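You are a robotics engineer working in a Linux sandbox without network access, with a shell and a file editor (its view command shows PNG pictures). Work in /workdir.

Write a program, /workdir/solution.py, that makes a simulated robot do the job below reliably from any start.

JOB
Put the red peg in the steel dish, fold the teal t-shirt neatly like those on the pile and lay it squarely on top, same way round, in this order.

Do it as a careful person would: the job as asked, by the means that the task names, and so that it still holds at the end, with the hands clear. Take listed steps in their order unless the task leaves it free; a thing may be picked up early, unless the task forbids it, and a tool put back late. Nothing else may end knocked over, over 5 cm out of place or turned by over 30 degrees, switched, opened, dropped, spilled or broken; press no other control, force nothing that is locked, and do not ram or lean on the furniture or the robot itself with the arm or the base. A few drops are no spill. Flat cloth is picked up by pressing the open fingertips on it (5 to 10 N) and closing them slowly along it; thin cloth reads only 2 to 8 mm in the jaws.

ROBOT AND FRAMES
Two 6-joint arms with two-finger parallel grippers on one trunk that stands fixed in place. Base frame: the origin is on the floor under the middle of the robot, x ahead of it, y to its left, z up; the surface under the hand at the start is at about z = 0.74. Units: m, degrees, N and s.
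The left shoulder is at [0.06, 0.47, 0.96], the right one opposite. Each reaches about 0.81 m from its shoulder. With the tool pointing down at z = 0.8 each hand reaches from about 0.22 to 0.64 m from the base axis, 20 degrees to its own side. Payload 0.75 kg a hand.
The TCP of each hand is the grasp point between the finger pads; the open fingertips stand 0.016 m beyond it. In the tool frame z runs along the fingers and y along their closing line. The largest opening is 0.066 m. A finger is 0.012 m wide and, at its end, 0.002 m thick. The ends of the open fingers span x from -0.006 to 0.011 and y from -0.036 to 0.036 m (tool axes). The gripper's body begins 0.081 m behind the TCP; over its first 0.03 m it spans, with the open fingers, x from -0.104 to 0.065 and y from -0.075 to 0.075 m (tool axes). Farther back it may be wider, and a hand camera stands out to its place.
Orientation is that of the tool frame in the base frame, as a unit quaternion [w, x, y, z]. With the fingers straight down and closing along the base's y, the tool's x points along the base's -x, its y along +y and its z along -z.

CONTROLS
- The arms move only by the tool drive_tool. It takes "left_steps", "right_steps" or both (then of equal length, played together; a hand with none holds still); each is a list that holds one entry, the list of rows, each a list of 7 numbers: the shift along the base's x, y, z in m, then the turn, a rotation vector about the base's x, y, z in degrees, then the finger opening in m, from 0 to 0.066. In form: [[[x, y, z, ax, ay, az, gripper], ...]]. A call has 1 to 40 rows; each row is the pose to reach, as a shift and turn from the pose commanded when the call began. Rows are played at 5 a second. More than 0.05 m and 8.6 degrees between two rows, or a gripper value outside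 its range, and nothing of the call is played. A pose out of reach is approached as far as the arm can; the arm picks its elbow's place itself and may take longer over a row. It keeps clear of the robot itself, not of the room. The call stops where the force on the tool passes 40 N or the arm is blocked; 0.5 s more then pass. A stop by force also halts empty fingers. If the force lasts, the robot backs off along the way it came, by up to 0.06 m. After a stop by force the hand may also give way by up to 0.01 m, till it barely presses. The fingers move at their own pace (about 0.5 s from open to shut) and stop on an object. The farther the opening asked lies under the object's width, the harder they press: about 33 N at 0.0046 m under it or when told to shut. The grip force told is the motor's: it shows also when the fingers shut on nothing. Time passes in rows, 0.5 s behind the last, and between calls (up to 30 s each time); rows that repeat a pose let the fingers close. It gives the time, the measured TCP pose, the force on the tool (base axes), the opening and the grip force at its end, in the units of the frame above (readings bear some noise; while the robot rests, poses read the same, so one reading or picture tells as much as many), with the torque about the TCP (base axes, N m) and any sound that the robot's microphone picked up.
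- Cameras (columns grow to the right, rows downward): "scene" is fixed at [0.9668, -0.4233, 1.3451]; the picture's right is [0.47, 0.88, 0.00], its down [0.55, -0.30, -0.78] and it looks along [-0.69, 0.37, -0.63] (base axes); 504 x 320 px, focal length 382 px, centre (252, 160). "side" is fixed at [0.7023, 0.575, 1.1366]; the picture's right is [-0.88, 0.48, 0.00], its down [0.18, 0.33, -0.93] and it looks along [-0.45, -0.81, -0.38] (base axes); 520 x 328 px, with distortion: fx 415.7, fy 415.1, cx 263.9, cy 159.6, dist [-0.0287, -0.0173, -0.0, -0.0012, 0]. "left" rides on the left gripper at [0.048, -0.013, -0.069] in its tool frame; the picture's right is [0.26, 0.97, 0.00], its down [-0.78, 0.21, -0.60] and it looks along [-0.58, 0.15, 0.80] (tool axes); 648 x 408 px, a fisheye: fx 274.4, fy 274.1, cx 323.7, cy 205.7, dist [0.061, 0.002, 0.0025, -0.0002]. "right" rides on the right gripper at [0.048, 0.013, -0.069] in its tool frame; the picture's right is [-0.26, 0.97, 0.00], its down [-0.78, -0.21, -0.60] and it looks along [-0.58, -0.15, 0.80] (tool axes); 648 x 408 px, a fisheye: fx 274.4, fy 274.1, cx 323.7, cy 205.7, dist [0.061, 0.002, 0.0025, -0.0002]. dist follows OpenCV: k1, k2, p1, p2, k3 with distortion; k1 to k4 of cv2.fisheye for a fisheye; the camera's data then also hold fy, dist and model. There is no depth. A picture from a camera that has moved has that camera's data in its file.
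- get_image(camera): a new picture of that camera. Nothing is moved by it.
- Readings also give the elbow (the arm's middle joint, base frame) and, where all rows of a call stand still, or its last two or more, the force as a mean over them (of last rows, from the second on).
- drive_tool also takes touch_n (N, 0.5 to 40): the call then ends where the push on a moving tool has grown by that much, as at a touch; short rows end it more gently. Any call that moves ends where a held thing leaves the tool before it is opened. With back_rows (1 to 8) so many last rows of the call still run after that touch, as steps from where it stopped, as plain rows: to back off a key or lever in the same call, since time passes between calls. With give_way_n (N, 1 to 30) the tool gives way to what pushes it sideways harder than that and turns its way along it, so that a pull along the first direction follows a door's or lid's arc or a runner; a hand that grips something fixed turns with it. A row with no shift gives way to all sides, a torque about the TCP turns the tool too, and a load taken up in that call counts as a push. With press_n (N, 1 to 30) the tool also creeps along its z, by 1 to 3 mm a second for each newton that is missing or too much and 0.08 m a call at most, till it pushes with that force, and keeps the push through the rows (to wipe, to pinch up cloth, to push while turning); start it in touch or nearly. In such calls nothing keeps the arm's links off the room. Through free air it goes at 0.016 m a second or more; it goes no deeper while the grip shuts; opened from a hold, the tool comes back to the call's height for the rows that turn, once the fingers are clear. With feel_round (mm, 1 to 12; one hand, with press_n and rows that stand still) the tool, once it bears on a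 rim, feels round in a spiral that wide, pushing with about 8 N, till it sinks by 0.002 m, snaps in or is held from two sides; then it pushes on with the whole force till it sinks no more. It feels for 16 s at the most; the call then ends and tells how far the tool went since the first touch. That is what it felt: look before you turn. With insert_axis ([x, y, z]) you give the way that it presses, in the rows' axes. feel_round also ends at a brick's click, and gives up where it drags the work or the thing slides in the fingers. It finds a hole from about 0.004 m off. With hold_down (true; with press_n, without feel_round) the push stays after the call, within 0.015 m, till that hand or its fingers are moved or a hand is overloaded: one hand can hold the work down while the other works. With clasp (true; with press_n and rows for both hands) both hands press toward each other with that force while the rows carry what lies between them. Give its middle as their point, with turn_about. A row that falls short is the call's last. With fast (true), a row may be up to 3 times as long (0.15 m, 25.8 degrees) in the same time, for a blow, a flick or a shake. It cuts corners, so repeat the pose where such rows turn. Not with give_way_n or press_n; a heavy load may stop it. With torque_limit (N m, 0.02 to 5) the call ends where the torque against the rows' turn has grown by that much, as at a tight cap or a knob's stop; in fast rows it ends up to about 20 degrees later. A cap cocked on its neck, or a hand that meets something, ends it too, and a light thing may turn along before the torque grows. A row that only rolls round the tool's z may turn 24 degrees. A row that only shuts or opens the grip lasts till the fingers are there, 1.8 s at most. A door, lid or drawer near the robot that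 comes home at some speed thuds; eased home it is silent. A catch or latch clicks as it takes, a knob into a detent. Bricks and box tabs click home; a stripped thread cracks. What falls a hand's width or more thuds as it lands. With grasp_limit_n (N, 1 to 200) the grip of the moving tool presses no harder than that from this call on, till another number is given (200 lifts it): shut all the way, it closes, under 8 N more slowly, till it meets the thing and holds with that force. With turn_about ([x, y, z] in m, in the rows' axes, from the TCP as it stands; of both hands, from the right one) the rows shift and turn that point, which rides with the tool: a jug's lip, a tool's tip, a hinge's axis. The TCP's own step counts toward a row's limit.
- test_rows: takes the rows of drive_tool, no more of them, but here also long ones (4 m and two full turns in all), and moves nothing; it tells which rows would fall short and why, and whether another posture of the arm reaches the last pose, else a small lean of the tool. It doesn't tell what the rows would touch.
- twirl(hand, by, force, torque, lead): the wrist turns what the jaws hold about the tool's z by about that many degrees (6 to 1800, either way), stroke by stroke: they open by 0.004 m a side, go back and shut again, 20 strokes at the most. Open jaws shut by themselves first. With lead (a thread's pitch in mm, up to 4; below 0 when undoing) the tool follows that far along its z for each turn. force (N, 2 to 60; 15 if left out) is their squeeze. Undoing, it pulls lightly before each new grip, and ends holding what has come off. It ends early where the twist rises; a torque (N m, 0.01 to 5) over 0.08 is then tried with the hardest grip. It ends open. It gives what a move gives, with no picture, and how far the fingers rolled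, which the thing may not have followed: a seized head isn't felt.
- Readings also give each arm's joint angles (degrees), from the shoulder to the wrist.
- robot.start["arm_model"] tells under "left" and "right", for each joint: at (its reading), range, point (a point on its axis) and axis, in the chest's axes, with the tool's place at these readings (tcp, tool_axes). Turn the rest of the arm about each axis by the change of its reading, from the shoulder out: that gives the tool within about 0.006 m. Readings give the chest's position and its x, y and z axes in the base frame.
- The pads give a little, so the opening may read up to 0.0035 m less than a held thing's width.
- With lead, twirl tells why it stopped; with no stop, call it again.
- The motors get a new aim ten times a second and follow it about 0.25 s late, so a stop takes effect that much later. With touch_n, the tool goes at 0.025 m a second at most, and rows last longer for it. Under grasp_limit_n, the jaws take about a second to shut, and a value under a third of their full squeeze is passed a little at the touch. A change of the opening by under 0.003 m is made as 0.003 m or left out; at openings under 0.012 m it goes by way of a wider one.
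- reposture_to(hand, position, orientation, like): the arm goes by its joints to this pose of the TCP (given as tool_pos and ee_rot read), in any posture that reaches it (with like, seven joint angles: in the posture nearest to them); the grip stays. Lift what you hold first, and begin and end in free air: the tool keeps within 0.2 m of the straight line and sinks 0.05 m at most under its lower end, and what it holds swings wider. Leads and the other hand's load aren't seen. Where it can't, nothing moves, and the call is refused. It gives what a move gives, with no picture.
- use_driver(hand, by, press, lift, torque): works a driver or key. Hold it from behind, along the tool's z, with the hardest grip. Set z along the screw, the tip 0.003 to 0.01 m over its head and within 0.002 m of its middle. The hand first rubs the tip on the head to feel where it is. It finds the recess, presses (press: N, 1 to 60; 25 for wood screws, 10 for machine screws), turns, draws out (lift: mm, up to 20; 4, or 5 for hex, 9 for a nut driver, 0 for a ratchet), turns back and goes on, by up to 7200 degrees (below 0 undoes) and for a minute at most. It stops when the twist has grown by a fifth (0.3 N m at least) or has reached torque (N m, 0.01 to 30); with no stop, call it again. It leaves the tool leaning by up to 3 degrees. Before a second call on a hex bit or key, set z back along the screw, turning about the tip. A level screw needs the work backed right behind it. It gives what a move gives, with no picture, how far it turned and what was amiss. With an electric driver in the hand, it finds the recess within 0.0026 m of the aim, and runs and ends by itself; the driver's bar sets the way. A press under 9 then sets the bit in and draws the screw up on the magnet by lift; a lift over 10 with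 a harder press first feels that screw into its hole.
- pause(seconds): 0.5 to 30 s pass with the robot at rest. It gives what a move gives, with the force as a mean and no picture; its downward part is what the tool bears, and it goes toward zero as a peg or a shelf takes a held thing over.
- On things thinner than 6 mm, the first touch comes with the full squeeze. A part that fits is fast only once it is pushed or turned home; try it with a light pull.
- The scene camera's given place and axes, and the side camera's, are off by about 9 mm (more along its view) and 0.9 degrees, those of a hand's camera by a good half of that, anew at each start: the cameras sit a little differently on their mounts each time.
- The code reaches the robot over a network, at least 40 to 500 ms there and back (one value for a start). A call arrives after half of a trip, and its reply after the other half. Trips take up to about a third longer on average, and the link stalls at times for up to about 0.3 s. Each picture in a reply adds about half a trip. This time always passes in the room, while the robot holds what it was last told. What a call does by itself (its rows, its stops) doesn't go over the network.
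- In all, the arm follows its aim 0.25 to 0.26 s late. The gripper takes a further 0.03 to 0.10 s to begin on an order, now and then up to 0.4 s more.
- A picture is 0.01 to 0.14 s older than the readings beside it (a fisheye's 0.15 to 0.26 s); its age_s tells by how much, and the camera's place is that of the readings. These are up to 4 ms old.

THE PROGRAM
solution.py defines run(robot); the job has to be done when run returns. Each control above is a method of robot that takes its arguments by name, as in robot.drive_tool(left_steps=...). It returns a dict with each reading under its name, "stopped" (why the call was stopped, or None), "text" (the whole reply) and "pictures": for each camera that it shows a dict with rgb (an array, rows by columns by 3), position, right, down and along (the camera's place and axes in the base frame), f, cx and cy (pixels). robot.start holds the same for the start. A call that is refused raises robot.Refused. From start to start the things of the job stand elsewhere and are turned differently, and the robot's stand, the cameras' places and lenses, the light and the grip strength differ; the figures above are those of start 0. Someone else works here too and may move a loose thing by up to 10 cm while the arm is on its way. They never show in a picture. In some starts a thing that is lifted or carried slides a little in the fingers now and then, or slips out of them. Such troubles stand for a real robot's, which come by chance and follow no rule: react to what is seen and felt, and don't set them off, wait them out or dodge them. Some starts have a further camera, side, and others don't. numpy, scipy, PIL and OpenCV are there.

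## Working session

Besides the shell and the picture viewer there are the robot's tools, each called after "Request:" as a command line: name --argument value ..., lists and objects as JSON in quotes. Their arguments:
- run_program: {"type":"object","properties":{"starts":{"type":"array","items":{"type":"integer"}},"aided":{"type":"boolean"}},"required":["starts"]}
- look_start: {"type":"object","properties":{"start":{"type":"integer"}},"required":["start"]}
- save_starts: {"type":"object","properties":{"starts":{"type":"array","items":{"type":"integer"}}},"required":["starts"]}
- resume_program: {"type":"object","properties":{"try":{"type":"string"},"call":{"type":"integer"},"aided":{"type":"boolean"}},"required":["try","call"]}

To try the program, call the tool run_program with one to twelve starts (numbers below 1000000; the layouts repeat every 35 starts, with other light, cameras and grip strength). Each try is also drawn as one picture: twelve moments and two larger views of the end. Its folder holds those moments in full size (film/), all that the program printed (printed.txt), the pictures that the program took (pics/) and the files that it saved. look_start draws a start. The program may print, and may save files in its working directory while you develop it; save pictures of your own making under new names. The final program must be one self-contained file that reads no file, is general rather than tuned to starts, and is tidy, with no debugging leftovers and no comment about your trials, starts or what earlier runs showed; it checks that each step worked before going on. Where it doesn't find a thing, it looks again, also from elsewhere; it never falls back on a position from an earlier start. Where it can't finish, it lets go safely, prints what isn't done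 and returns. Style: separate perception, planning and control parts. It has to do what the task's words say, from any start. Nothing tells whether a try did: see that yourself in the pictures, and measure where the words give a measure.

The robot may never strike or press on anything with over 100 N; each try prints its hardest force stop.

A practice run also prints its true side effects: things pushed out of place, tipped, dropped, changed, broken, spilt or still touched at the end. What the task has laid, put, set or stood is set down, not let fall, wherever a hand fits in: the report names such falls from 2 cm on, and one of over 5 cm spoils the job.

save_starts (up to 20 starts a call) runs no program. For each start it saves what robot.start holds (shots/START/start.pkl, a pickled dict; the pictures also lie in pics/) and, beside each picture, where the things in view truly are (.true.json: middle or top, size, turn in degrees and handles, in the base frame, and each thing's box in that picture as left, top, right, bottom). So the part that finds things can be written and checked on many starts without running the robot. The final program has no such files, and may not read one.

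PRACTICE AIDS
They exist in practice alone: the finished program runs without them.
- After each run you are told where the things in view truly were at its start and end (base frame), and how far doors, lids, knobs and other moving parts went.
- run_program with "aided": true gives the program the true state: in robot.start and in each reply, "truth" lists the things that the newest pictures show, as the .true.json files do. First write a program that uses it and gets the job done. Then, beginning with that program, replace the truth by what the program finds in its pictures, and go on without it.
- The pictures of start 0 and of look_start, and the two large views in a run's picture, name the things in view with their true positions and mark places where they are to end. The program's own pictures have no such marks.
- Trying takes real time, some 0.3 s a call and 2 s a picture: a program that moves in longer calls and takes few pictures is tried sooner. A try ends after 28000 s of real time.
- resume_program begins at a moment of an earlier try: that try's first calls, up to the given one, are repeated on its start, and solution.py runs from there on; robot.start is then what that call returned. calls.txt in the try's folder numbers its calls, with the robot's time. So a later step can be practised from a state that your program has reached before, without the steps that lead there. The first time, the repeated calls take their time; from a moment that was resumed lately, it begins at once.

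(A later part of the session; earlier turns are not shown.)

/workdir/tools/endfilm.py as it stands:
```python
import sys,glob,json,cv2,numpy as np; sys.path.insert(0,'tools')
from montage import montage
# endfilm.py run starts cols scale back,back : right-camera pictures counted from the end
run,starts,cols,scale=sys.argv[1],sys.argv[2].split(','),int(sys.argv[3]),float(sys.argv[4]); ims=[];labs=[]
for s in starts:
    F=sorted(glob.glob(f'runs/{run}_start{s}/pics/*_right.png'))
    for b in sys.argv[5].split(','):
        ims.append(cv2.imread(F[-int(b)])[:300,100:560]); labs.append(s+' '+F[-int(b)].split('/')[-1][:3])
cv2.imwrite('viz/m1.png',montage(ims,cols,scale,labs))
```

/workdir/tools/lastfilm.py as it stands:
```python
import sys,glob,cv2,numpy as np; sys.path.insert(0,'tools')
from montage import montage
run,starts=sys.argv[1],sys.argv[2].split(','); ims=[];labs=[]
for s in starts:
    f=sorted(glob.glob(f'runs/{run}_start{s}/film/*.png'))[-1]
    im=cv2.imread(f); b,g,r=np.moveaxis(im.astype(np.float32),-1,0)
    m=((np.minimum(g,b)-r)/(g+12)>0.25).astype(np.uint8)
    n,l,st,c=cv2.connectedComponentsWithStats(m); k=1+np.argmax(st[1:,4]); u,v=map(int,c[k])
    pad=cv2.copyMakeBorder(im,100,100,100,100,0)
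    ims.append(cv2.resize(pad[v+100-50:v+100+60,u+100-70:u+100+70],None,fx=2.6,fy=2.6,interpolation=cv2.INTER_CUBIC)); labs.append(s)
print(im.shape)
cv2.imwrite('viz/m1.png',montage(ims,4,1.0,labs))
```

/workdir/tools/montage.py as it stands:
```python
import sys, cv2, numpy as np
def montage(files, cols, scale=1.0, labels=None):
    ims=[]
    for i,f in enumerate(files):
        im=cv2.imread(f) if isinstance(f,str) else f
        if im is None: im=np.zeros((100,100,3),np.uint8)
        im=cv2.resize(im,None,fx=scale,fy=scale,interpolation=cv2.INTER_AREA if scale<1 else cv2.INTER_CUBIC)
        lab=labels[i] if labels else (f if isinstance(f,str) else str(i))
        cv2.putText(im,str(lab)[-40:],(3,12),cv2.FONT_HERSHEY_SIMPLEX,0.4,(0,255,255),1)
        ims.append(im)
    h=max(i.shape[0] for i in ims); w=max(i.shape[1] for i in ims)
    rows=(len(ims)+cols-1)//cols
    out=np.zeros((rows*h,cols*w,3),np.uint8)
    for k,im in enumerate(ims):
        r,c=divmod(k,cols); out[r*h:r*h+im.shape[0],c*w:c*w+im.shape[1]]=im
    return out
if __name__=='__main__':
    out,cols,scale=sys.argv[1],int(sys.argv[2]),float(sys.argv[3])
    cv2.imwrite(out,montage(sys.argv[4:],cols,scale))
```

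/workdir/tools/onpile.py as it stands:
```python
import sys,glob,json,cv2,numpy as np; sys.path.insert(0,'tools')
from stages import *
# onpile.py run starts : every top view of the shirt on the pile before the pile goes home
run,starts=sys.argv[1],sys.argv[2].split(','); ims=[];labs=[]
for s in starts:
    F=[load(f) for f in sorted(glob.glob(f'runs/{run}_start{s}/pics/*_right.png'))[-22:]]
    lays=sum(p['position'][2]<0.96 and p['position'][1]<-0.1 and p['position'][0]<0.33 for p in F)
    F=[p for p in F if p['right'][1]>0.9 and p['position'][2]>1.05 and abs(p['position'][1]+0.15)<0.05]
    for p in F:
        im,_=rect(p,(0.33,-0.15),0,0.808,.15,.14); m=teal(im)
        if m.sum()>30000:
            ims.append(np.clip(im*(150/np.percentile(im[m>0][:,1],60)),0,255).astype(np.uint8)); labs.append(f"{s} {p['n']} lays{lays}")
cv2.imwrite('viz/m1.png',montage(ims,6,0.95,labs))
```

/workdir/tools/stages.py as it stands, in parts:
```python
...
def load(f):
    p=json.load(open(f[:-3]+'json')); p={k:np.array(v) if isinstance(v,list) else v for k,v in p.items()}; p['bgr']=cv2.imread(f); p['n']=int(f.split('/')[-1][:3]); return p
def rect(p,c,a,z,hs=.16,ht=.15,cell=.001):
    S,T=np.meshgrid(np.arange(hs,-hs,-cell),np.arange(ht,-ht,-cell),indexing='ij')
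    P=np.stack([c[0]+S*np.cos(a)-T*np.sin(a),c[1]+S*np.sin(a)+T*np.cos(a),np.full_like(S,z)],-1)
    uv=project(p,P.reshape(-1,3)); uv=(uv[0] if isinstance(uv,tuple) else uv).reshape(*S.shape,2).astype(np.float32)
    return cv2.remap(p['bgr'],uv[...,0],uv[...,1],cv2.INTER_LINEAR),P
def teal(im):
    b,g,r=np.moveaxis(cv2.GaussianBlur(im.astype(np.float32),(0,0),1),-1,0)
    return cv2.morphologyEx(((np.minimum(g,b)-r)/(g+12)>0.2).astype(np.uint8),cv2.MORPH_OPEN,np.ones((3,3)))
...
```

Request:
run_program --starts '[97,79,71,89,91,92,94,96,98,101,102,103]'

```text
start 97: the program ran to its end; ended at 357 s after 203 calls; force stops 0; side effects: none; picture: runs/032_start97/film.png
truly, at the start (base frame, m): red peg middle [0.257, -0.21, 0.748], turned -60.0 degrees; tee dish top [0.56, -0.35, 0.744], turned -90.0 degrees; teal t-shirt middle [0.491, 0.108, 0.742], its own corners (two of the hem, then the upper outer ends) [[0.275, -0.078, 0.742], [0.246, 0.254, 0.742], [0.584, 0.37, 0.743], [0.627, -0.133, 0.743]], the middle of its top edge [0.693, 0.126, 0.742], 100% lying open; folded orange t-shirt middle [0.341, -0.435, 0.792], turned -88.0 degrees; folded yellow t-shirt middle [0.354, -0.435, 0.771], turned -87.0 degrees; folded red t-shirt middle [0.347, -0.431, 0.75], turned -90.0 degrees; steel dish middle [0.56, -0.35, 0.754], turned -90.0 degrees
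truly, at the end (base frame, m): red peg middle [0.553, -0.344, 0.752], turned -93.0 degrees; tee dish top [0.56, -0.35, 0.744], turned -90.0 degrees; teal t-shirt middle [0.338, -0.437, 0.816], its own corners (two of the hem, then the upper outer ends) [[0.436, -0.388, 0.805], [0.42, -0.454, 0.806], [0.384, -0.375, 0.827], [0.411, -0.505, 0.812]], the middle of its top edge [0.458, -0.435, 0.804], 26% lying open; steel dish middle [0.56, -0.35, 0.754], turned -90.0 degrees; folded orange t-shirt middle [0.349, -0.436, 0.792], turned -90.0 degrees; folded yellow t-shirt middle [0.36, -0.436, 0.771], turned -90.0 degrees; folded red t-shirt middle [0.356, -0.436, 0.75], turned -90.0 degrees; green key cap middle [0.37, 0.485, 0.75], turned 180.0 degrees; silver key cap middle [0.295, 0.485, 0.75], turned 180.0 degrees; red peg box middle [0.43, -0.605, 0.755], turned -3.0 degrees; silver key cap middle [0.37, 0.54, 0.75], turned 180.0 degrees; silver key cap middle [0.295, 0.54, 0.75], turned 180.0 degrees; black display block middle [0.465, 0.54, 0.746], turned -90.0 degrees; purple whitener bottle middle [0.53, -0.71, 0.775], turned -90.0 degrees; silver key cap middle [0.37, 0.595, 0.75], turned 180.0 degrees; yellow laundry soap middle [0.295, -0.605, 0.755], turned 3.0 degrees
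truly, parts that move: brown carton left wall turns from 90 (shut) to 0 (open) degrees: 2 at the start, 2 to 2 on the way, 2 at the end; brown carton left bottom flap turns from 90 (shut) to 0 (open) degrees: 0 at the start, 0 to 0 on the way, 0 at the end; brown carton left top flap turns from 90 (shut) to 0 (open) degrees: 0 at the start, 0 to 0 on the way, 0 at the end
Done.

start 79: the program ran to its end; ended at 340 s after 185 calls; force stops 0; side effects: none; picture: runs/032_start79/film.png
truly, at the start (base frame, m): red peg middle [0.332, -0.154, 0.748], turned -148.0 degrees; tee dish top [0.51, -0.3, 0.744], turned -90.0 degrees; teal t-shirt middle [0.438, 0.18, 0.742], its own corners (two of the hem, then the upper outer ends) [[0.222, -0.006, 0.742], [0.193, 0.326, 0.742], [0.531, 0.442, 0.743], [0.574, -0.061, 0.743]], the middle of its top edge [0.64, 0.198, 0.742], 100% lying open; folded orange t-shirt middle [0.297, -0.328, 0.792], turned -95.0 degrees; folded yellow t-shirt middle [0.307, -0.334, 0.771], turned -94.0 degrees; steel dish middle [0.51, -0.3, 0.754], turned -90.0 degrees; folded red t-shirt middle [0.301, -0.33, 0.75], turned -97.0 degrees; red peg box middle [0.38, -0.555, 0.755], turned -3.0 degrees; yellow laundry soap middle [0.245, -0.555, 0.755], turned 3.0 degrees
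truly, at the end (base frame, m): red peg middle [0.504, -0.302, 0.752], turned 89.0 degrees; tee dish top [0.51, -0.3, 0.744], turned -90.0 degrees; teal t-shirt middle [0.303, -0.323, 0.816], its own corners (two of the hem, then the upper outer ends) [[0.403, -0.285, 0.806], [0.385, -0.381, 0.807], [0.355, -0.278, 0.818], [0.344, -0.399, 0.816]], the middle of its top edge [0.417, -0.348, 0.804], 27% lying open; steel dish middle [0.51, -0.3, 0.754], turned -90.0 degrees; folded orange t-shirt middle [0.308, -0.327, 0.792], turned -97.0 degrees; folded yellow t-shirt middle [0.319, -0.335, 0.771], turned -96.0 degrees; folded red t-shirt middle [0.314, -0.334, 0.75], turned -98.0 degrees; red peg box middle [0.38, -0.555, 0.755], turned -3.0 degrees; green key cap middle [0.32, 0.535, 0.75], turned 180.0 degrees; silver key cap middle [0.245, 0.535, 0.75], turned 180.0 degrees; purple whitener bottle middle [0.48, -0.66, 0.775], turned -90.0 degrees; silver key cap middle [0.32, 0.59, 0.75], turned 180.0 degrees; yellow laundry soap middle [0.245, -0.555, 0.755], turned 3.0 degrees; silver key cap middle [0.245, 0.59, 0.75], turned 180.0 degrees; black display block middle [0.415, 0.59, 0.746], turned -90.0 degrees; green starch box middle [0.37, -0.65, 0.756], turned 1.0 degrees
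truly, parts that move: brown carton left wall turns from 90 (shut) to 0 (open) degrees: 2 at the start, 2 to 2 on the way, 2 at the end; brown carton left bottom flap turns from 90 (shut) to 0 (open) degrees: 0 at the start, 0 to 0 on the way, 0 at the end
Done.

start 71: the program ran to its end; ended at 370 s after 192 calls; force stops 0; side effects: none; picture: runs/032_start71/film.png
truly, at the start (base frame, m): red peg middle [0.264, -0.159, 0.748], turned -177.0 degrees; tee dish top [0.56, -0.35, 0.744], turned -90.0 degrees; teal t-shirt middle [0.465, 0.13, 0.742], its own corners (two of the hem, then the upper outer ends) [[0.257, -0.065, 0.742], [0.214, 0.265, 0.742], [0.546, 0.395, 0.743], [0.611, -0.106, 0.743]], the middle of its top edge [0.666, 0.156, 0.742], 100% lying open; folded orange t-shirt middle [0.358, -0.343, 0.792], turned -92.0 degrees; folded yellow t-shirt middle [0.369, -0.346, 0.771], turned -91.0 degrees; folded red t-shirt middle [0.362, -0.342, 0.75], turned -93.0 degrees; steel dish middle [0.56, -0.35, 0.754], turned -90.0 degrees
truly, at the end (base frame, m): red peg middle [0.552, -0.346, 0.752], turned 89.0 degrees; tee dish top [0.56, -0.35, 0.744], turned -90.0 degrees; teal t-shirt middle [0.346, -0.349, 0.815], its own corners (two of the hem, then the upper outer ends) [[0.443, -0.332, 0.807], [0.43, -0.4, 0.807], [0.41, -0.314, 0.816], [0.411, -0.409, 0.816]], the middle of its top edge [0.462, -0.352, 0.804], 27% lying open; steel dish middle [0.56, -0.35, 0.754], turned -90.0 degrees; folded orange t-shirt middle [0.357, -0.348, 0.792], turned -93.0 degrees; folded yellow t-shirt middle [0.367, -0.35, 0.771], turned -93.0 degrees; folded red t-shirt middle [0.363, -0.351, 0.75], turned -94.0 degrees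; silver key cap middle [0.295, 0.485, 0.75], turned 180.0 degrees; green key cap middle [0.37, 0.485, 0.75], turned 180.0 degrees; red peg box middle [0.43, -0.605, 0.755], turned -3.0 degrees; silver key cap middle [0.295, 0.54, 0.75], turned -180.0 degrees; silver key cap middle [0.37, 0.54, 0.75], turned -180.0 degrees; black display block middle [0.465, 0.54, 0.746], turned -90.0 degrees; purple whitener bottle middle [0.53, -0.71, 0.775], turned -90.0 degrees; red key cap middle [0.295, 0.595, 0.75], turned 180.0 degrees; silver key cap middle [0.37, 0.595, 0.75], turned 180.0 degrees
Done.

start 89: the program ran to its end; ended at 338 s after 195 calls; force stops 1, the hardest at 40 N; side effects: none; picture: runs/032_start89/film.png
truly, at the start (base frame, m): red peg middle [0.309, -0.159, 0.748], turned -157.0 degrees; tee dish top [0.56, -0.35, 0.744], turned -90.0 degrees; teal t-shirt middle [0.483, 0.133, 0.742], its own corners (two of the hem, then the upper outer ends) [[0.297, -0.083, 0.742], [0.219, 0.241, 0.742], [0.536, 0.406, 0.743], [0.654, -0.085, 0.743]], the middle of its top edge [0.68, 0.181, 0.742], 100% lying open; folded orange t-shirt middle [0.341, -0.415, 0.792], turned -91.0 degrees; folded yellow t-shirt middle [0.353, -0.417, 0.771], turned -89.0 degrees; folded red t-shirt middle [0.345, -0.413, 0.75], turned -92.0 degrees; steel dish middle [0.56, -0.35, 0.754], turned -90.0 degrees
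truly, at the end (base frame, m): red peg middle [0.557, -0.35, 0.752], turned 94.0 degrees; tee dish top [0.56, -0.35, 0.744], turned -90.0 degrees; teal t-shirt middle [0.333, -0.411, 0.815], its own corners (two of the hem, then the upper outer ends) [[0.436, -0.374, 0.807], [0.428, -0.489, 0.805], [0.378, -0.358, 0.817], [0.373, -0.48, 0.817]], the middle of its top edge [0.446, -0.411, 0.804], 26% lying open; steel dish middle [0.56, -0.35, 0.754], turned -90.0 degrees; folded orange t-shirt middle [0.347, -0.411, 0.792], turned -94.0 degrees; folded yellow t-shirt middle [0.358, -0.415, 0.771], turned -93.0 degrees; folded red t-shirt middle [0.354, -0.416, 0.75], turned -93.0 degrees; green key cap middle [0.37, 0.485, 0.75], turned 180.0 degrees; silver key cap middle [0.295, 0.485, 0.75], turned 180.0 degrees; red peg box middle [0.43, -0.605, 0.755], turned -3.0 degrees; silver key cap middle [0.37, 0.54, 0.75], turned -180.0 degrees; silver key cap middle [0.295, 0.54, 0.75], turned -180.0 degrees; black display block middle [0.465, 0.54, 0.746], turned -90.0 degrees; purple whitener bottle middle [0.53, -0.71, 0.775], turned -90.0 degrees; silver key cap middle [0.37, 0.595, 0.75], turned 180.0 degrees; red key cap middle [0.295, 0.595, 0.75], turned 180.0 degrees
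truly, parts that move: brown carton left wall turns from 90 (shut) to 0 (open) degrees: 2 at the start, 2 to 2 on the way, 2 at the end; brown carton left bottom flap turns from 90 (shut) to 0 (open) degrees: 0 at the start, 0 to 0 on the way, 0 at the end
Done.

start 91: the program ran to its end; ended at 362 s after 209 calls; force stops 0; side effects: none; picture: runs/032_start91/film.png
truly, at the start (base frame, m): red peg middle [0.345, -0.13, 0.748], turned -94.0 degrees; tee dish top [0.56, -0.35, 0.744], turned -90.0 degrees; teal t-shirt middle [0.499, 0.114, 0.742], its own corners (two of the hem, then the upper outer ends) [[0.294, -0.085, 0.742], [0.246, 0.245, 0.742], [0.576, 0.38, 0.743], [0.649, -0.119, 0.743]], the middle of its top edge [0.7, 0.143, 0.742], 100% lying open; folded orange t-shirt middle [0.354, -0.404, 0.792], turned -93.0 degrees; folded yellow t-shirt middle [0.364, -0.408, 0.771], turned -92.0 degrees; folded red t-shirt middle [0.358, -0.405, 0.75], turned -95.0 degrees; steel dish middle [0.56, -0.35, 0.754], turned -90.0 degrees; red peg box middle [0.43, -0.605, 0.755], turned -3.0 degrees
truly, at the end (base frame, m): red peg middle [0.554, -0.345, 0.752], turned 89.0 degrees; tee dish top [0.559, -0.35, 0.744], turned -90.0 degrees; teal t-shirt middle [0.343, -0.411, 0.816], its own corners (two of the hem, then the upper outer ends) [[0.453, -0.393, 0.811], [0.435, -0.491, 0.81], [0.381, -0.354, 0.82], [0.368, -0.491, 0.816]], the middle of its top edge [0.452, -0.424, 0.81], 26% lying open; steel dish middle [0.559, -0.35, 0.754], turned -90.0 degrees; folded orange t-shirt middle [0.351, -0.404, 0.792], turned -95.0 degrees; folded yellow t-shirt middle [0.362, -0.41, 0.771], turned -95.0 degrees; folded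 red t-shirt middle [0.359, -0.41, 0.75], turned -96.0 degrees; silver key cap middle [0.295, 0.485, 0.75], turned 180.0 degrees; green key cap middle [0.37, 0.485, 0.75], turned 180.0 degrees; red peg box middle [0.43, -0.605, 0.755], turned -3.0 degrees; silver key cap middle [0.295, 0.54, 0.75], turned 180.0 degrees; silver key cap middle [0.37, 0.54, 0.75], turned 180.0 degrees; black display block middle [0.465, 0.54, 0.746], turned -90.0 degrees; purple whitener bottle middle [0.53, -0.71, 0.775], turned -90.0 degrees; red key cap middle [0.295, 0.595, 0.75], turned 180.0 degrees; silver key cap middle [0.37, 0.595, 0.75], turned 180.0 degrees
truly, parts that move: brown carton left wall turns from 90 (shut) to 0 (open) degrees: 2 at the start, 2 to 2 on the way, 2 at the end; brown carton left bottom flap turns from 90 (shut) to 0 (open) degrees: 0 at the start, 0 to 0 on the way, 0 at the end; brown carton left top flap turns from 90 (shut) to 0 (open) degrees: 0 at the start, 0 to 0 on the way, 0 at the end
Done.

start 92: the program ran to its end; ended at 284 s after 178 calls; force stops 0; side effects: none; picture: runs/032_start92/film.png
truly, at the start (base frame, m): red peg middle [0.383, -0.163, 0.748], turned -52.0 degrees; tee dish top [0.56, -0.3, 0.744], turned -90.0 degrees; teal t-shirt middle [0.497, 0.177, 0.742], its own corners (two of the hem, then the upper outer ends) [[0.284, -0.012, 0.742], [0.25, 0.32, 0.742], [0.586, 0.44, 0.743], [0.637, -0.062, 0.743]], the middle of its top edge [0.699, 0.198, 0.742], 100% lying open; folded orange t-shirt middle [0.347, -0.359, 0.792], turned -86.0 degrees; folded yellow t-shirt middle [0.36, -0.356, 0.771], turned -85.0 degrees; folded red t-shirt middle [0.354, -0.353, 0.75], turned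 -87.0 degrees; steel dish middle [0.56, -0.3, 0.754], turned -90.0 degrees
truly, at the end (base frame, m): red peg middle [0.555, -0.294, 0.752], turned -93.0 degrees; tee dish top [0.559, -0.3, 0.744], turned -90.0 degrees; teal t-shirt middle [0.34, -0.366, 0.815], its own corners (two of the hem, then the upper outer ends) [[0.439, -0.311, 0.805], [0.439, -0.411, 0.807], [0.39, -0.315, 0.817], [0.385, -0.446, 0.813]], the middle of its top edge [0.455, -0.369, 0.804], 27% lying open; steel dish middle [0.559, -0.3, 0.754], turned -90.0 degrees; folded orange t-shirt middle [0.349, -0.36, 0.792], turned -88.0 degrees; folded yellow t-shirt middle [0.362, -0.358, 0.771], turned -87.0 degrees; folded red t-shirt middle [0.357, -0.358, 0.75], turned -88.0 degrees; red peg box middle [0.43, -0.555, 0.755], turned -3.0 degrees; silver key cap middle [0.295, 0.535, 0.75], turned 180.0 degrees; green key cap middle [0.37, 0.535, 0.75], turned 180.0 degrees; purple whitener bottle middle [0.53, -0.66, 0.775], turned -90.0 degrees; silver key cap middle [0.295, 0.59, 0.75], turned 180.0 degrees; silver key cap middle [0.37, 0.59, 0.75], turned 180.0 degrees; yellow laundry soap middle [0.295, -0.555, 0.755], turned 3.0 degrees; green starch box middle [0.42, -0.65, 0.756], turned 1.0 degrees; black display block middle [0.465, 0.59, 0.746], turned -90.0 degrees
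truly, parts that move: brown carton left wall turns from 90 (shut) to 0 (open) degrees: 2 at the start, 2 to 2 on the way, 2 at the end; brown carton left bottom flap turns from 90 (shut) to 0 (open) degrees: 0 at the start, 0 to 0 on the way, 0 at the end; brown carton left top flap turns from 90 (shut) to 0 (open) degrees: 0 at the start, 0 to 0 on the way, 0 at the end
Done.

start 94: the program ran to its end; ended at 287 s after 179 calls; force stops 0; side effects: none; picture: runs/032_start94/film.png
truly, at the start (base frame, m): red peg middle [0.315, -0.142, 0.748], turned 170.0 degrees; tee dish top [0.56, -0.35, 0.744], turned -90.0 degrees; teal t-shirt middle [0.501, 0.132, 0.742], its own corners (two of the hem, then the upper outer ends) [[0.289, -0.058, 0.742], [0.253, 0.273, 0.742], [0.588, 0.396, 0.743], [0.642, -0.106, 0.743]], the middle of its top edge [0.703, 0.154, 0.742], 100% lying open; folded orange t-shirt middle [0.344, -0.418, 0.792], turned -89.0 degrees; folded yellow t-shirt middle [0.357, -0.418, 0.771], turned -88.0 degrees; folded red t-shirt middle [0.349, -0.415, 0.75], turned -90.0 degrees; steel dish middle [0.56, -0.35, 0.754], turned -90.0 degrees
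truly, at the end (base frame, m): red peg middle [0.551, -0.347, 0.752], turned 88.0 degrees; tee dish top [0.56, -0.35, 0.744], turned -90.0 degrees; teal t-shirt middle [0.34, -0.424, 0.816], its own corners (two of the hem, then the upper outer ends) [[0.435, -0.391, 0.807], [0.424, -0.467, 0.808], [0.39, -0.37, 0.817], [0.387, -0.453, 0.811]], the middle of its top edge [0.46, -0.423, 0.804], 26% lying open; steel dish middle [0.56, -0.35, 0.754], turned -90.0 degrees; folded orange t-shirt middle [0.351, -0.424, 0.792], turned -91.0 degrees; folded yellow t-shirt middle [0.362, -0.425, 0.771], turned -91.0 degrees; folded red t-shirt middle [0.358, -0.425, 0.75], turned -91.0 degrees; green key cap middle [0.37, 0.485, 0.75], turned 180.0 degrees; silver key cap middle [0.295, 0.485, 0.75], turned 180.0 degrees; red peg box middle [0.43, -0.605, 0.755], turned -3.0 degrees; black display block middle [0.465, 0.54, 0.746], turned -90.0 degrees; purple whitener bottle middle [0.53, -0.71, 0.775], turned -90.0 degrees; yellow laundry soap middle [0.295, -0.605, 0.755], turned 3.0 degrees; green starch box middle [0.42, -0.7, 0.756], turned 1.0 degrees
truly, parts that move: brown carton left wall turns from 90 (shut) to 0 (open) degrees: 2 at the start, 2 to 2 on the way, 2 at the end; brown carton left bottom flap turns from 90 (shut) to 0 (open) degrees: 0 at the start, 0 to 0 on the way, 0 at the end; brown carton left top flap turns from 90 (shut) to 0 (open) degrees: 0 at the start, 0 to 0 on the way, 0 at the end
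Done.

start 96: the program ran to its end; ended at 309 s after 179 calls; force stops 0; side effects: none; picture: runs/032_start96/film.png
truly, at the start (base frame, m): red peg middle [0.338, -0.153, 0.748], turned -95.0 degrees; tee dish top [0.56, -0.35, 0.744], turned -90.0 degrees; teal t-shirt middle [0.49, 0.128, 0.742], its own corners (two of the hem, then the upper outer ends) [[0.285, -0.071, 0.742], [0.237, 0.259, 0.742], [0.567, 0.394, 0.743], [0.64, -0.105, 0.743]], the middle of its top edge [0.691, 0.157, 0.742], 100% lying open; folded orange t-shirt middle [0.354, -0.408, 0.792], turned -88.0 degrees; folded yellow t-shirt middle [0.367, -0.407, 0.771], turned -87.0 degrees; folded red t-shirt middle [0.359, -0.404, 0.75], turned -90.0 degrees; steel dish middle [0.56, -0.35, 0.754], turned -90.0 degrees
truly, at the end (base frame, m): red peg middle [0.554, -0.353, 0.752], turned 88.0 degrees; tee dish top [0.559, -0.35, 0.744], turned -90.0 degrees; teal t-shirt middle [0.349, -0.408, 0.815], its own corners (two of the hem, then the upper outer ends) [[0.437, -0.382, 0.807], [0.445, -0.488, 0.807], [0.398, -0.345, 0.827], [0.392, -0.481, 0.816]], the middle of its top edge [0.466, -0.404, 0.804], 26% lying open; steel dish middle [0.559, -0.35, 0.754], turned -90.0 degrees; folded orange t-shirt middle [0.355, -0.406, 0.792], turned -90.0 degrees; folded yellow t-shirt middle [0.367, -0.407, 0.771], turned -90.0 degrees; folded red t-shirt middle [0.363, -0.407, 0.75], turned -90.0 degrees; green key cap middle [0.37, 0.485, 0.75], turned 180.0 degrees; silver key cap middle [0.295, 0.485, 0.75], turned 180.0 degrees; red peg box middle [0.43, -0.605, 0.755], turned -3.0 degrees; silver key cap middle [0.37, 0.54, 0.75], turned 180.0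 degrees; silver key cap middle [0.295, 0.54, 0.75], turned 180.0 degrees; black display block middle [0.465, 0.54, 0.746], turned -90.0 degrees; purple whitener bottle middle [0.53, -0.71, 0.775], turned -90.0 degrees; silver key cap middle [0.37, 0.595, 0.75], turned 180.0 degrees; red key cap middle [0.295, 0.595, 0.75], turned 180.0 degrees
truly, parts that move: brown carton left wall turns from 90 (shut) to 0 (open) degrees: 2 at the start, 2 to 2 on the way, 2 at the end; brown carton left bottom flap turns from 90 (shut) to 0 (open) degrees: 0 at the start, 0 to 0 on the way, 0 at the end
Done.

start 98: the program ran to its end; ended at 286 s after 179 calls; force stops 0; side effects: none; picture: runs/032_start98/film.png
truly, at the start (base frame, m): red peg middle [0.324, -0.194, 0.748], turned -35.0 degrees; tee dish top [0.56, -0.35, 0.744], turned -90.0 degrees; teal t-shirt middle [0.498, 0.15, 0.742], its own corners (two of the hem, then the upper outer ends) [[0.283, -0.037, 0.742], [0.252, 0.295, 0.742], [0.589, 0.412, 0.743], [0.636, -0.09, 0.743]], the middle of its top edge [0.7, 0.169, 0.742], 100% lying open; folded orange t-shirt middle [0.341, -0.406, 0.792], turned -91.0 degrees; folded yellow t-shirt middle [0.353, -0.407, 0.771], turned -90.0 degrees; folded red t-shirt middle [0.346, -0.404, 0.75], turned -92.0 degrees; steel dish middle [0.56, -0.35, 0.754], turned -90.0 degrees; red peg box middle [0.43, -0.605, 0.755], turned -3.0 degrees; yellow laundry soap middle [0.295, -0.605, 0.755], turned 3.0 degrees
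truly, at the end (base frame, m): red peg middle [0.555, -0.348, 0.752], turned -93.0 degrees; tee dish top [0.56, -0.35, 0.744], turned -90.0 degrees; teal t-shirt middle [0.347, -0.407, 0.815], its own corners (two of the hem, then the upper outer ends) [[0.448, -0.366, 0.807], [0.426, -0.489, 0.811], [0.395, -0.411, 0.812], [0.403, -0.473, 0.821]], the middle of its top edge [0.461, -0.419, 0.8], 28% lying open; steel dish middle [0.56, -0.35, 0.754], turned -90.0 degrees; folded orange t-shirt middle [0.343, -0.403, 0.792], turned -93.0 degrees; folded yellow t-shirt middle [0.353, -0.406, 0.771], turned -92.0 degrees; folded red t-shirt middle [0.35, -0.405, 0.75], turned -93.0 degrees; green key cap middle [0.37, 0.485, 0.75], turned 180.0 degrees; silver key cap middle [0.295, 0.485, 0.75], turned 180.0 degrees; red peg box middle [0.43, -0.605, 0.755], turned -3.0 degrees; silver key cap middle [0.295, 0.54, 0.75], turned 180.0 degrees; black display block middle [0.465, 0.54, 0.746], turned -90.0 degrees; purple whitener bottle middle [0.53, -0.71, 0.775], turned -90.0 degrees; red key cap middle [0.295, 0.595, 0.75], turned 180.0 degrees; yellow laundry soap middle [0.295, -0.605, 0.755], turned 3.0 degrees; green starch box middle [0.42, -0.7, 0.756], turned 1.0 degrees
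truly, parts that move: brown carton left wall turns from 90 (shut) to 0 (open) degrees: 2 at the start, 2 to 2 on the way, 2 at the end; brown carton left bottom flap turns from 90 (shut) to 0 (open) degrees: 0 at the start, 0 to 0 on the way, 0 at the end
Done.

start 101: the program ran to its end; ended at 327 s after 195 calls; force stops 0; side effects: none; picture: runs/032_start101/film.png
truly, at the start (base frame, m): red peg middle [0.446, -0.184, 0.748], turned -12.0 degrees; tee dish top [0.56, -0.35, 0.744], turned -90.0 degrees; teal t-shirt middle [0.504, 0.151, 0.742], its own corners (two of the hem, then the upper outer ends) [[0.306, -0.054, 0.742], [0.247, 0.274, 0.742], [0.57, 0.418, 0.742], [0.662, -0.077, 0.743]], the middle of its top edge [0.704, 0.187, 0.742], 100% lying open; folded orange t-shirt middle [0.343, -0.404, 0.792], turned -90.0 degrees; folded yellow t-shirt middle [0.356, -0.405, 0.771], turned -89.0 degrees; folded red t-shirt middle [0.348, -0.402, 0.75], turned -92.0 degrees; steel dish middle [0.56, -0.35, 0.754], turned -90.0 degrees
truly, at the end (base frame, m): red peg middle [0.552, -0.347, 0.752], turned -91.0 degrees; tee dish top [0.56, -0.35, 0.744], turned -90.0 degrees; teal t-shirt middle [0.344, -0.401, 0.814], its own corners (two of the hem, then the upper outer ends) [[0.429, -0.35, 0.806], [0.43, -0.464, 0.808], [0.389, -0.344, 0.82], [0.427, -0.436, 0.805]], the middle of its top edge [0.464, -0.403, 0.803], 28% lying open; steel dish middle [0.56, -0.35, 0.754], turned -90.0 degrees; folded orange t-shirt middle [0.351, -0.405, 0.792], turned -91.0 degrees; folded yellow t-shirt middle [0.362, -0.406, 0.771], turned -91.0 degrees; folded red t-shirt middle [0.358, -0.407, 0.75], turned -91.0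 degrees; silver key cap middle [0.295, 0.485, 0.75], turned 180.0 degrees; green key cap middle [0.37, 0.485, 0.75], turned 180.0 degrees; red peg box middle [0.43, -0.605, 0.755], turned -3.0 degrees; silver key cap middle [0.295, 0.54, 0.75], turned 180.0 degrees; silver key cap middle [0.37, 0.54, 0.75], turned 180.0 degrees; black display block middle [0.465, 0.54, 0.746], turned -90.0 degrees; purple whitener bottle middle [0.53, -0.71, 0.775], turned -90.0 degrees; red key cap middle [0.295, 0.595, 0.75], turned 180.0 degrees; silver key cap middle [0.37, 0.595, 0.75], turned 180.0 degrees
truly, parts that move: brown carton left wall turns from 90 (shut) to 0 (open) degrees: 2 at the start, 2 to 2 on the way, 2 at the end; brown carton left bottom flap turns from 90 (shut) to 0 (open) degrees: 0 at the start, 0 to 0 on the way, 0 at the end
Done.

start 102: the program ran to its end; ended at 319 s after 179 calls; force stops 0; side effects: none; picture: runs/032_start102/film.png
truly, at the start (base frame, m): red peg middle [0.408, -0.106, 0.748], turned -176.0 degrees; tee dish top [0.56, -0.35, 0.744], turned -90.0 degrees; teal t-shirt middle [0.451, 0.127, 0.742], its own corners (two of the hem, then the upper outer ends) [[0.246, -0.071, 0.742], [0.198, 0.259, 0.742], [0.529, 0.393, 0.743], [0.601, -0.107, 0.743]], the middle of its top edge [0.652, 0.156, 0.742], 100% lying open; folded orange t-shirt middle [0.353, -0.396, 0.792], turned -88.0 degrees; folded yellow t-shirt middle [0.366, -0.395, 0.771], turned -87.0 degrees; folded red t-shirt middle [0.359, -0.392, 0.75], turned -89.0 degrees; steel dish middle [0.56, -0.35, 0.754], turned -90.0 degrees; green key cap middle [0.37, 0.485, 0.75], turned 180.0 degrees; silver key cap middle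 [0.295, 0.485, 0.75], turned 180.0 degrees
truly, at the end (base frame, m): red peg middle [0.553, -0.345, 0.752], turned 93.0 degrees; tee dish top [0.56, -0.35, 0.744], turned -90.0 degrees; teal t-shirt middle [0.348, -0.401, 0.816], its own corners (two of the hem, then the upper outer ends) [[0.45, -0.358, 0.805], [0.443, -0.454, 0.81], [0.392, -0.347, 0.824], [0.384, -0.486, 0.813]], the middle of its top edge [0.456, -0.407, 0.804], 25% lying open; steel dish middle [0.56, -0.35, 0.754], turned -90.0 degrees; folded orange t-shirt middle [0.357, -0.399, 0.792], turned -90.0 degrees; folded yellow t-shirt middle [0.369, -0.399, 0.771], turned -90.0 degrees; folded red t-shirt middle [0.366, -0.398, 0.75], turned -90.0 degrees; green key cap middle [0.37, 0.485, 0.75], turned 180.0 degrees; silver key cap middle [0.295, 0.485, 0.75], turned 180.0 degrees; red peg box middle [0.43, -0.605, 0.755], turned -3.0 degrees; silver key cap middle [0.37, 0.54, 0.75], turned 180.0 degrees; silver key cap middle [0.295, 0.54, 0.75], turned 180.0 degrees; black display block middle [0.465, 0.54, 0.746], turned -90.0 degrees; purple whitener bottle middle [0.53, -0.71, 0.775], turned -90.0 degrees; silver key cap middle [0.37, 0.595, 0.75], turned 180.0 degrees; red key cap middle [0.295, 0.595, 0.75], turned 180.0 degrees
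truly, parts that move: brown carton left wall turns from 90 (shut) to 0 (open) degrees: 2 at the start, 2 to 2 on the way, 2 at the end; brown carton left bottom flap turns from 90 (shut) to 0 (open) degrees: 0 at the start, 0 to 0 on the way, 0 at the end
Done.

start 103: the program ran to its end; ended at 307 s after 179 calls; force stops 0; side effects: none; picture: runs/032_start103/film.png
truly, at the start (base frame, m): red peg middle [0.488, -0.14, 0.748], turned -123.0 degrees; tee dish top [0.56, -0.35, 0.744], turned -90.0 degrees; teal t-shirt middle [0.498, 0.144, 0.742], its own corners (two of the hem, then the upper outer ends) [[0.286, -0.046, 0.742], [0.25, 0.285, 0.742], [0.585, 0.408, 0.743], [0.64, -0.094, 0.743]], the middle of its top edge [0.7, 0.167, 0.742], 100% lying open; folded orange t-shirt middle [0.349, -0.423, 0.792], turned -87.0 degrees; folded yellow t-shirt middle [0.361, -0.422, 0.771], turned -86.0 degrees; folded red t-shirt middle [0.355, -0.419, 0.75], turned -89.0 degrees; steel dish middle [0.56, -0.35, 0.754], turned -90.0 degrees
truly, at the end (base frame, m): red peg middle [0.552, -0.344, 0.752], turned 89.0 degrees; tee dish top [0.559, -0.35, 0.744], turned -90.0 degrees; teal t-shirt middle [0.344, -0.422, 0.815], its own corners (two of the hem, then the upper outer ends) [[0.438, -0.374, 0.809], [0.435, -0.464, 0.807], [0.382, -0.378, 0.816], [0.407, -0.482, 0.813]], the middle of its top edge [0.461, -0.428, 0.804], 28% lying open; steel dish middle [0.559, -0.35, 0.754], turned -90.0 degrees; folded orange t-shirt middle [0.354, -0.422, 0.792], turned -90.0 degrees; folded yellow t-shirt middle [0.367, -0.421, 0.771], turned -89.0 degrees; folded red t-shirt middle [0.363, -0.421, 0.75], turned -90.0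 degrees; green key cap middle [0.37, 0.485, 0.75], turned 180.0 degrees; silver key cap middle [0.295, 0.485, 0.75], turned 180.0 degrees; red peg box middle [0.43, -0.605, 0.755], turned -3.0 degrees; silver key cap middle [0.295, 0.54, 0.75], turned 180.0 degrees; black display block middle [0.465, 0.54, 0.746], turned -90.0 degrees; purple whitener bottle middle [0.53, -0.71, 0.775], turned -90.0 degrees; yellow laundry soap middle [0.295, -0.605, 0.755], turned 3.0 degrees; silver key cap middle [0.37, 0.595, 0.75], turned 180.0 degrees; green starch box middle [0.42, -0.7, 0.756], turned 1.0 degrees
truly, parts that move: brown carton left wall turns from 90 (shut) to 0 (open) degrees: 2 at the start, 2 to 2 on the way, 2 at the end; brown carton left bottom flap turns from 90 (shut) to 0 (open) degrees: 0 at the start, 0 to 0 on the way, 0 at the end; brown carton left top flap turns from 90 (shut) to 0 (open) degrees: 0 at the start, 0 to 0 on the way, 0 at the end
Done.
```

```bash
cd /workdir; S=97,79,71,89,91,92,94,96,98,101,102,103; python3 tools/edges.py 032 $S; cp viz/m1.png viz/m2.png; python3 tools/onpile.py 032 $S; cp viz/m1.png viz/m3.png; python3 tools/endfilm.py 032 $S 4 0.85 3
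```

```text
97 front back left right (mm beyond the pile): [13  9  1  3] size 249 188 pile 227 184
79 front back left right (mm beyond the pile): [13  8  5  4] size 243 193 pile 222 184
71 front back left right (mm beyond the pile): [ 9 10  9 11] size 235 201 pile 216 181
89 front back left right (mm beyond the pile): [6 8 6 5] size 236 197 pile 222 186
91 front back left right (mm beyond the pile): [ 8  8 -4 16] size 238 196 pile 222 184
92 front back left right (mm beyond the pile): [ 9  2  3 13] size 235 202 pile 224 186
94 front back left right (mm beyond the pile): [10 10  0  2] size 248 188 pile 228 186
96 front back left right (mm beyond the pile): [12  1 -2  6] size 239 188 pile 226 184
98 front back left right (mm beyond the pile): [18 -4 -5 16] size 240 197 pile 226 186
101 front back left right (mm beyond the pile): [14  5 14  1] size 238 197 pile 219 182
102 front back left right (mm beyond the pile): [ 9  6  0 10] size 233 190 pile 218 180
103 front back left right (mm beyond the pile): [8 9 8 5] size 240 199 pile 223 186
```

View /workdir/viz/m2.png

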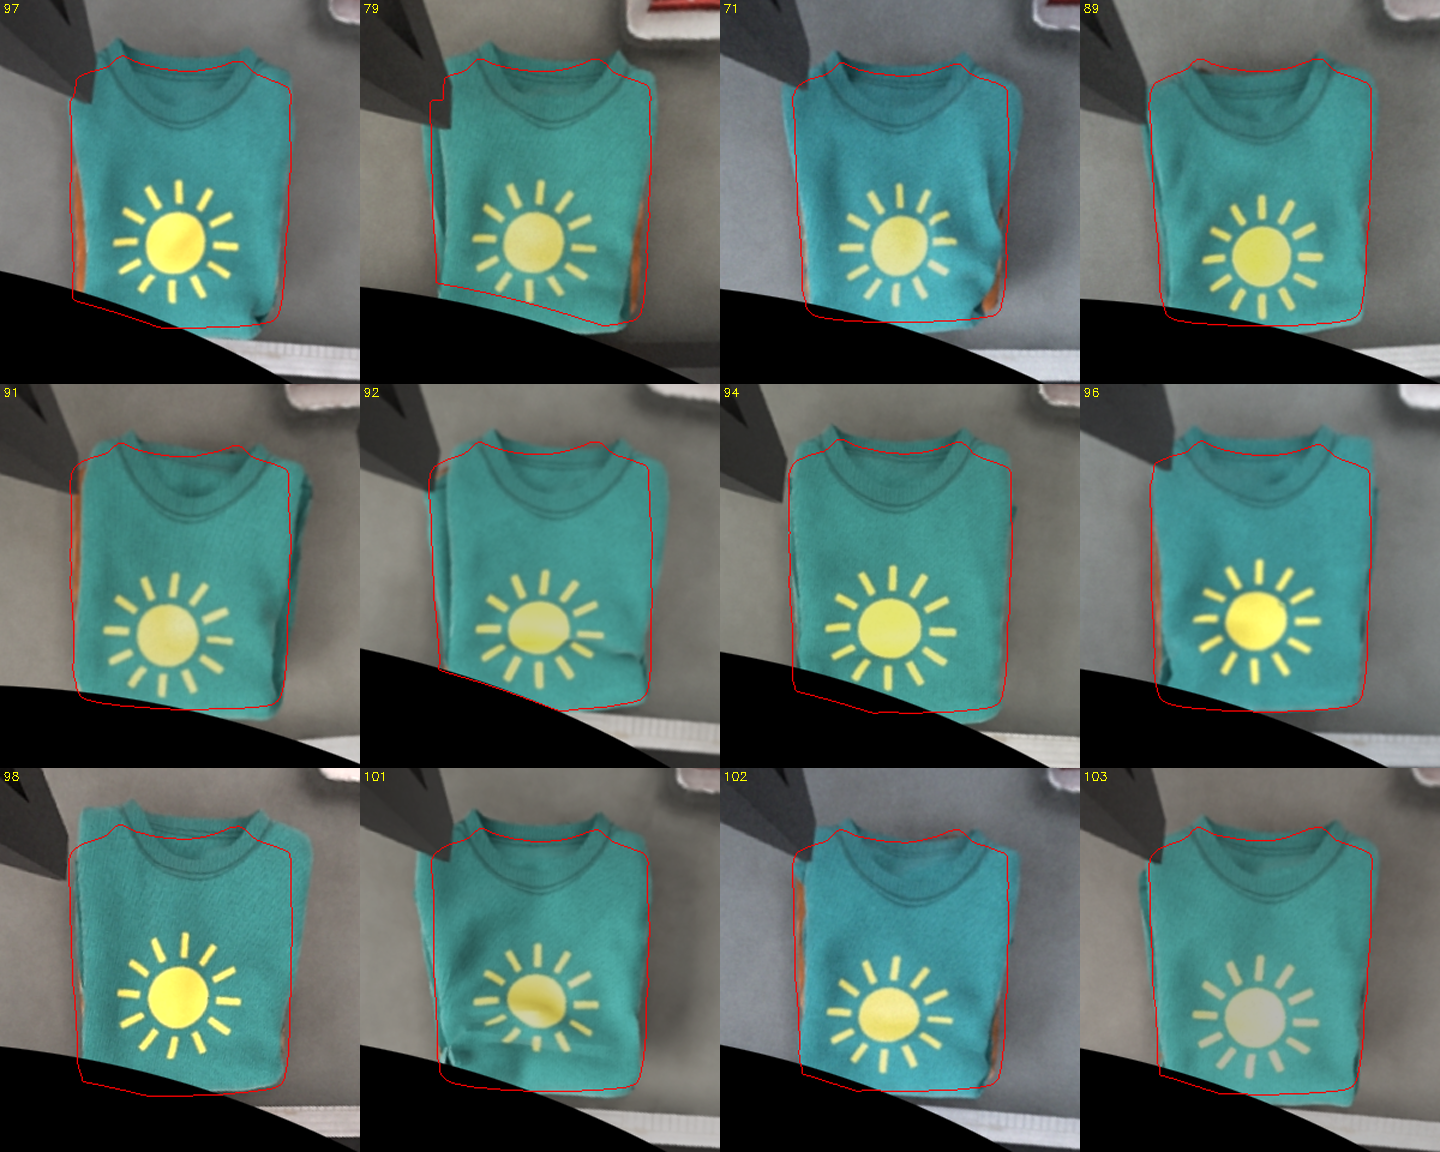

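View /workdir/viz/m3.png

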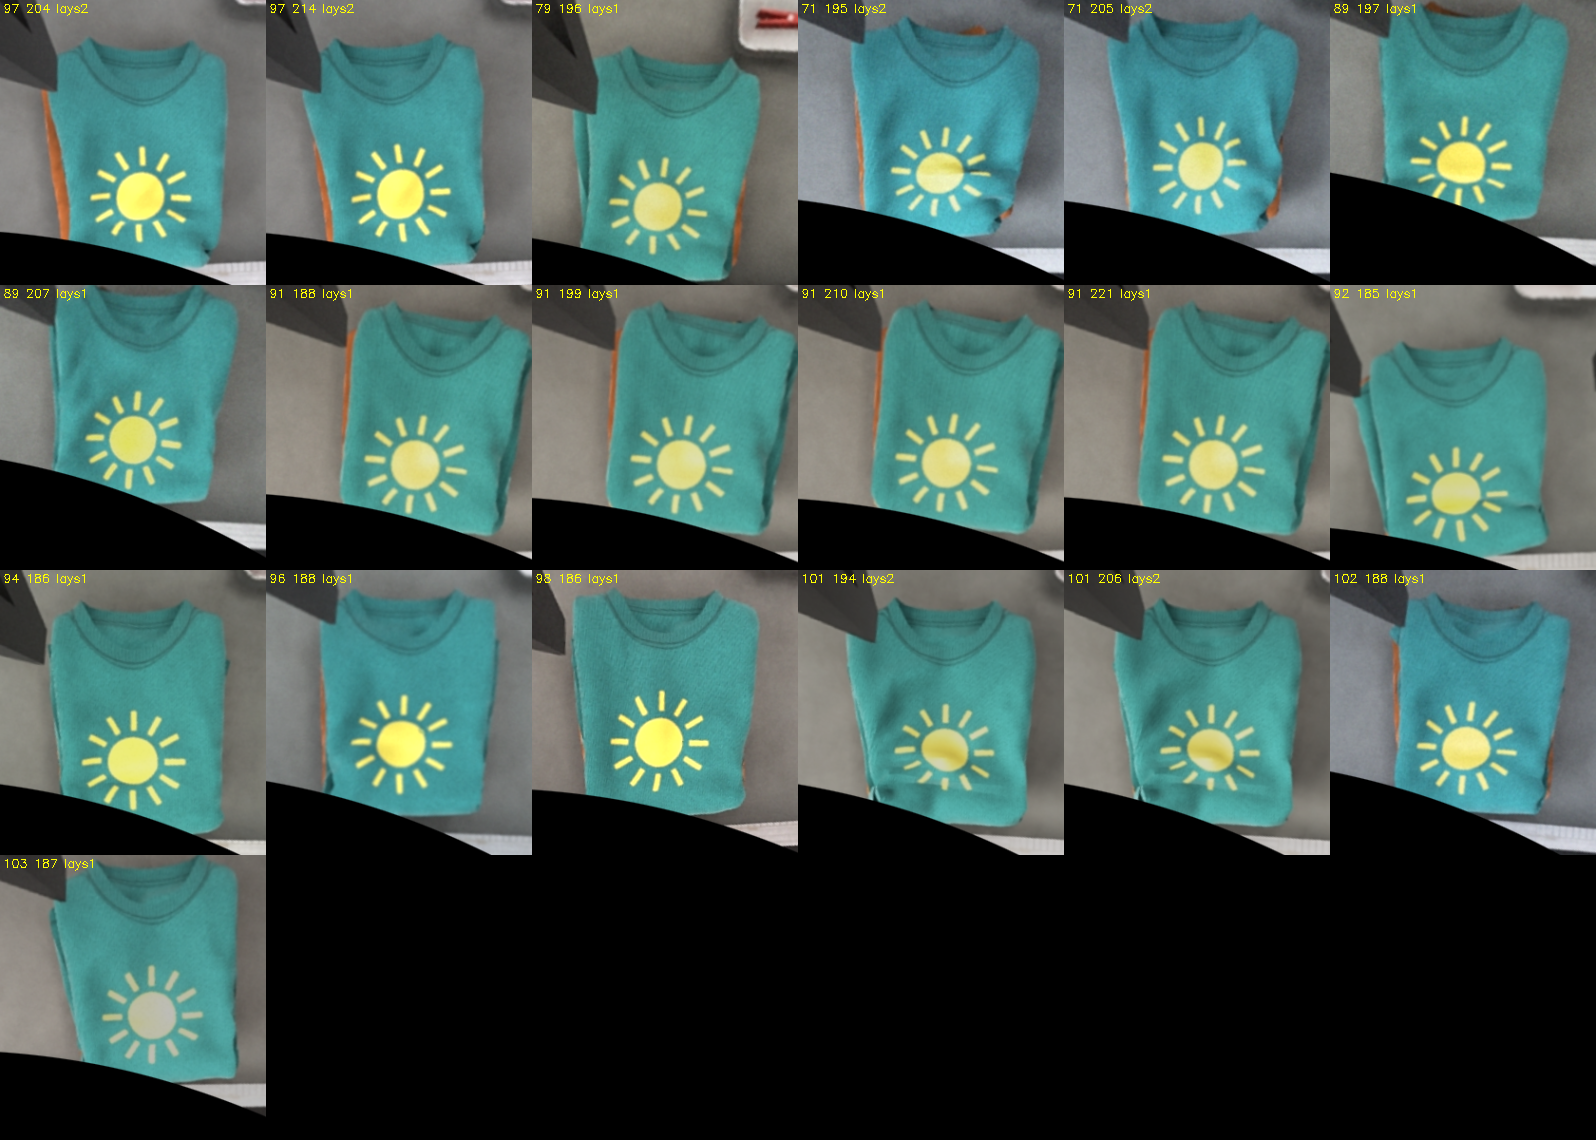

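View /workdir/viz/m1.png

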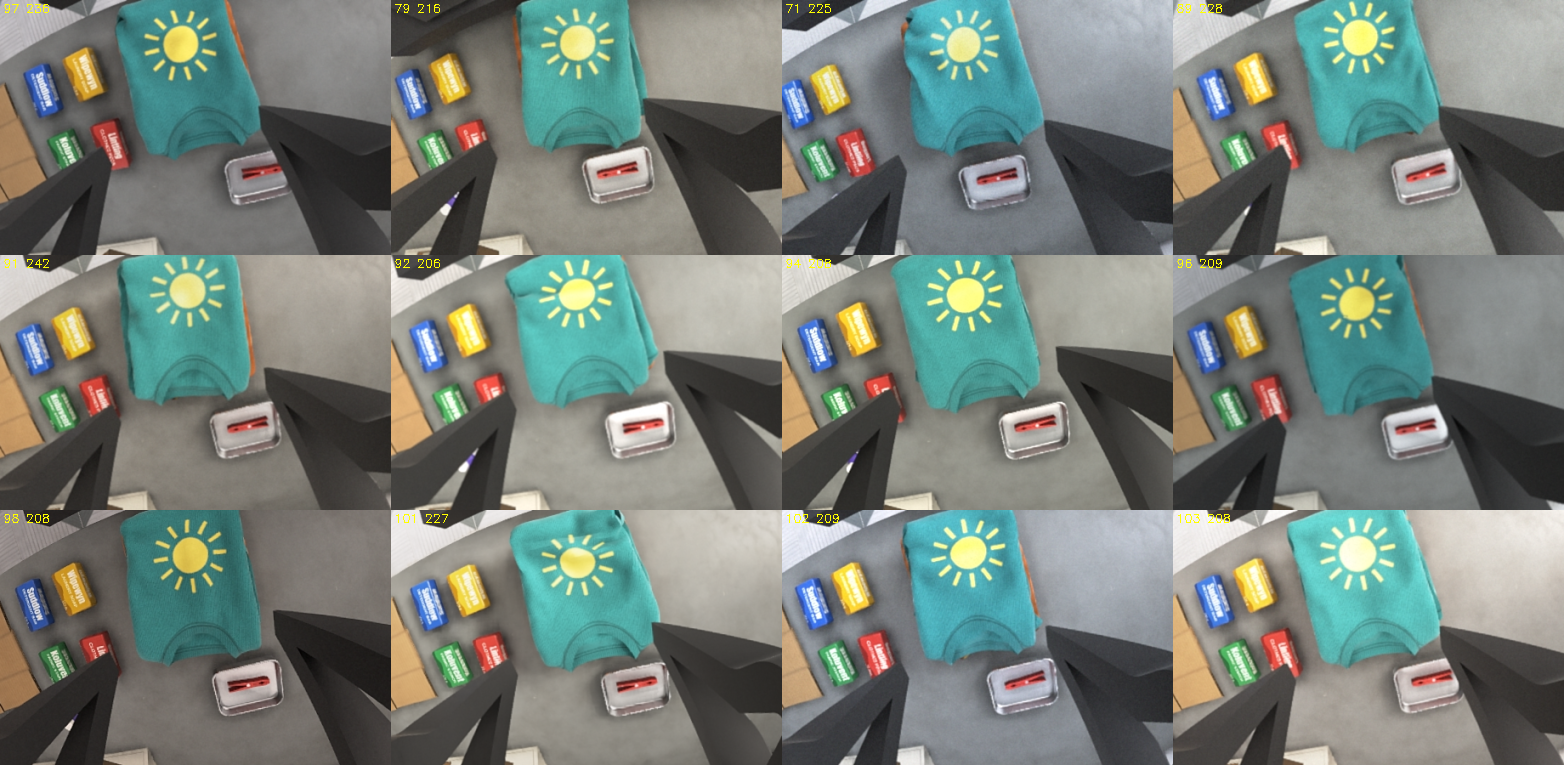

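```bash
cd /workdir && python3 tools/lastfilm.py 032 97,79,71,89,91,92,94,96,98,101,102,103; cp viz/m1.png viz/m2.png; python3 - <<'EOF'
import sys,glob,cv2,numpy as np; sys.path.insert(0,'/workdir/tools')
from stages import *
ims=[];labs=[]
for run,s in (('032',71),('032',92),('032',101),('031',79)):
    F=[load(f) for f in sorted(glob.glob(f'/workdir/runs/{run}_start{s}/pics/*_right.png'))[-6:]]
    for p,c in ((F[-5],(0.33,-0.15)),(F[-3],None)):
        if c is None:
            im,P=rect(p,(0.33,-0.37),0,0.81,.2,.2,.002); c=P[teal(im)>0][:,:2].mean(0)
        im,_=rect(p,c,0,0.81,.15,.13,.0007); m=teal(im)
        ims.append(np.clip(im*(150/np.percentile(im[m>0][:,1],60)),0,255).astype(np.uint8)); labs.append(f'{run} {s}')
cv2.imwrite('/workdir/viz/m1.png',montage(ims,4,1.0,labs))
EOF
```

```text
(400, 640, 3)
```

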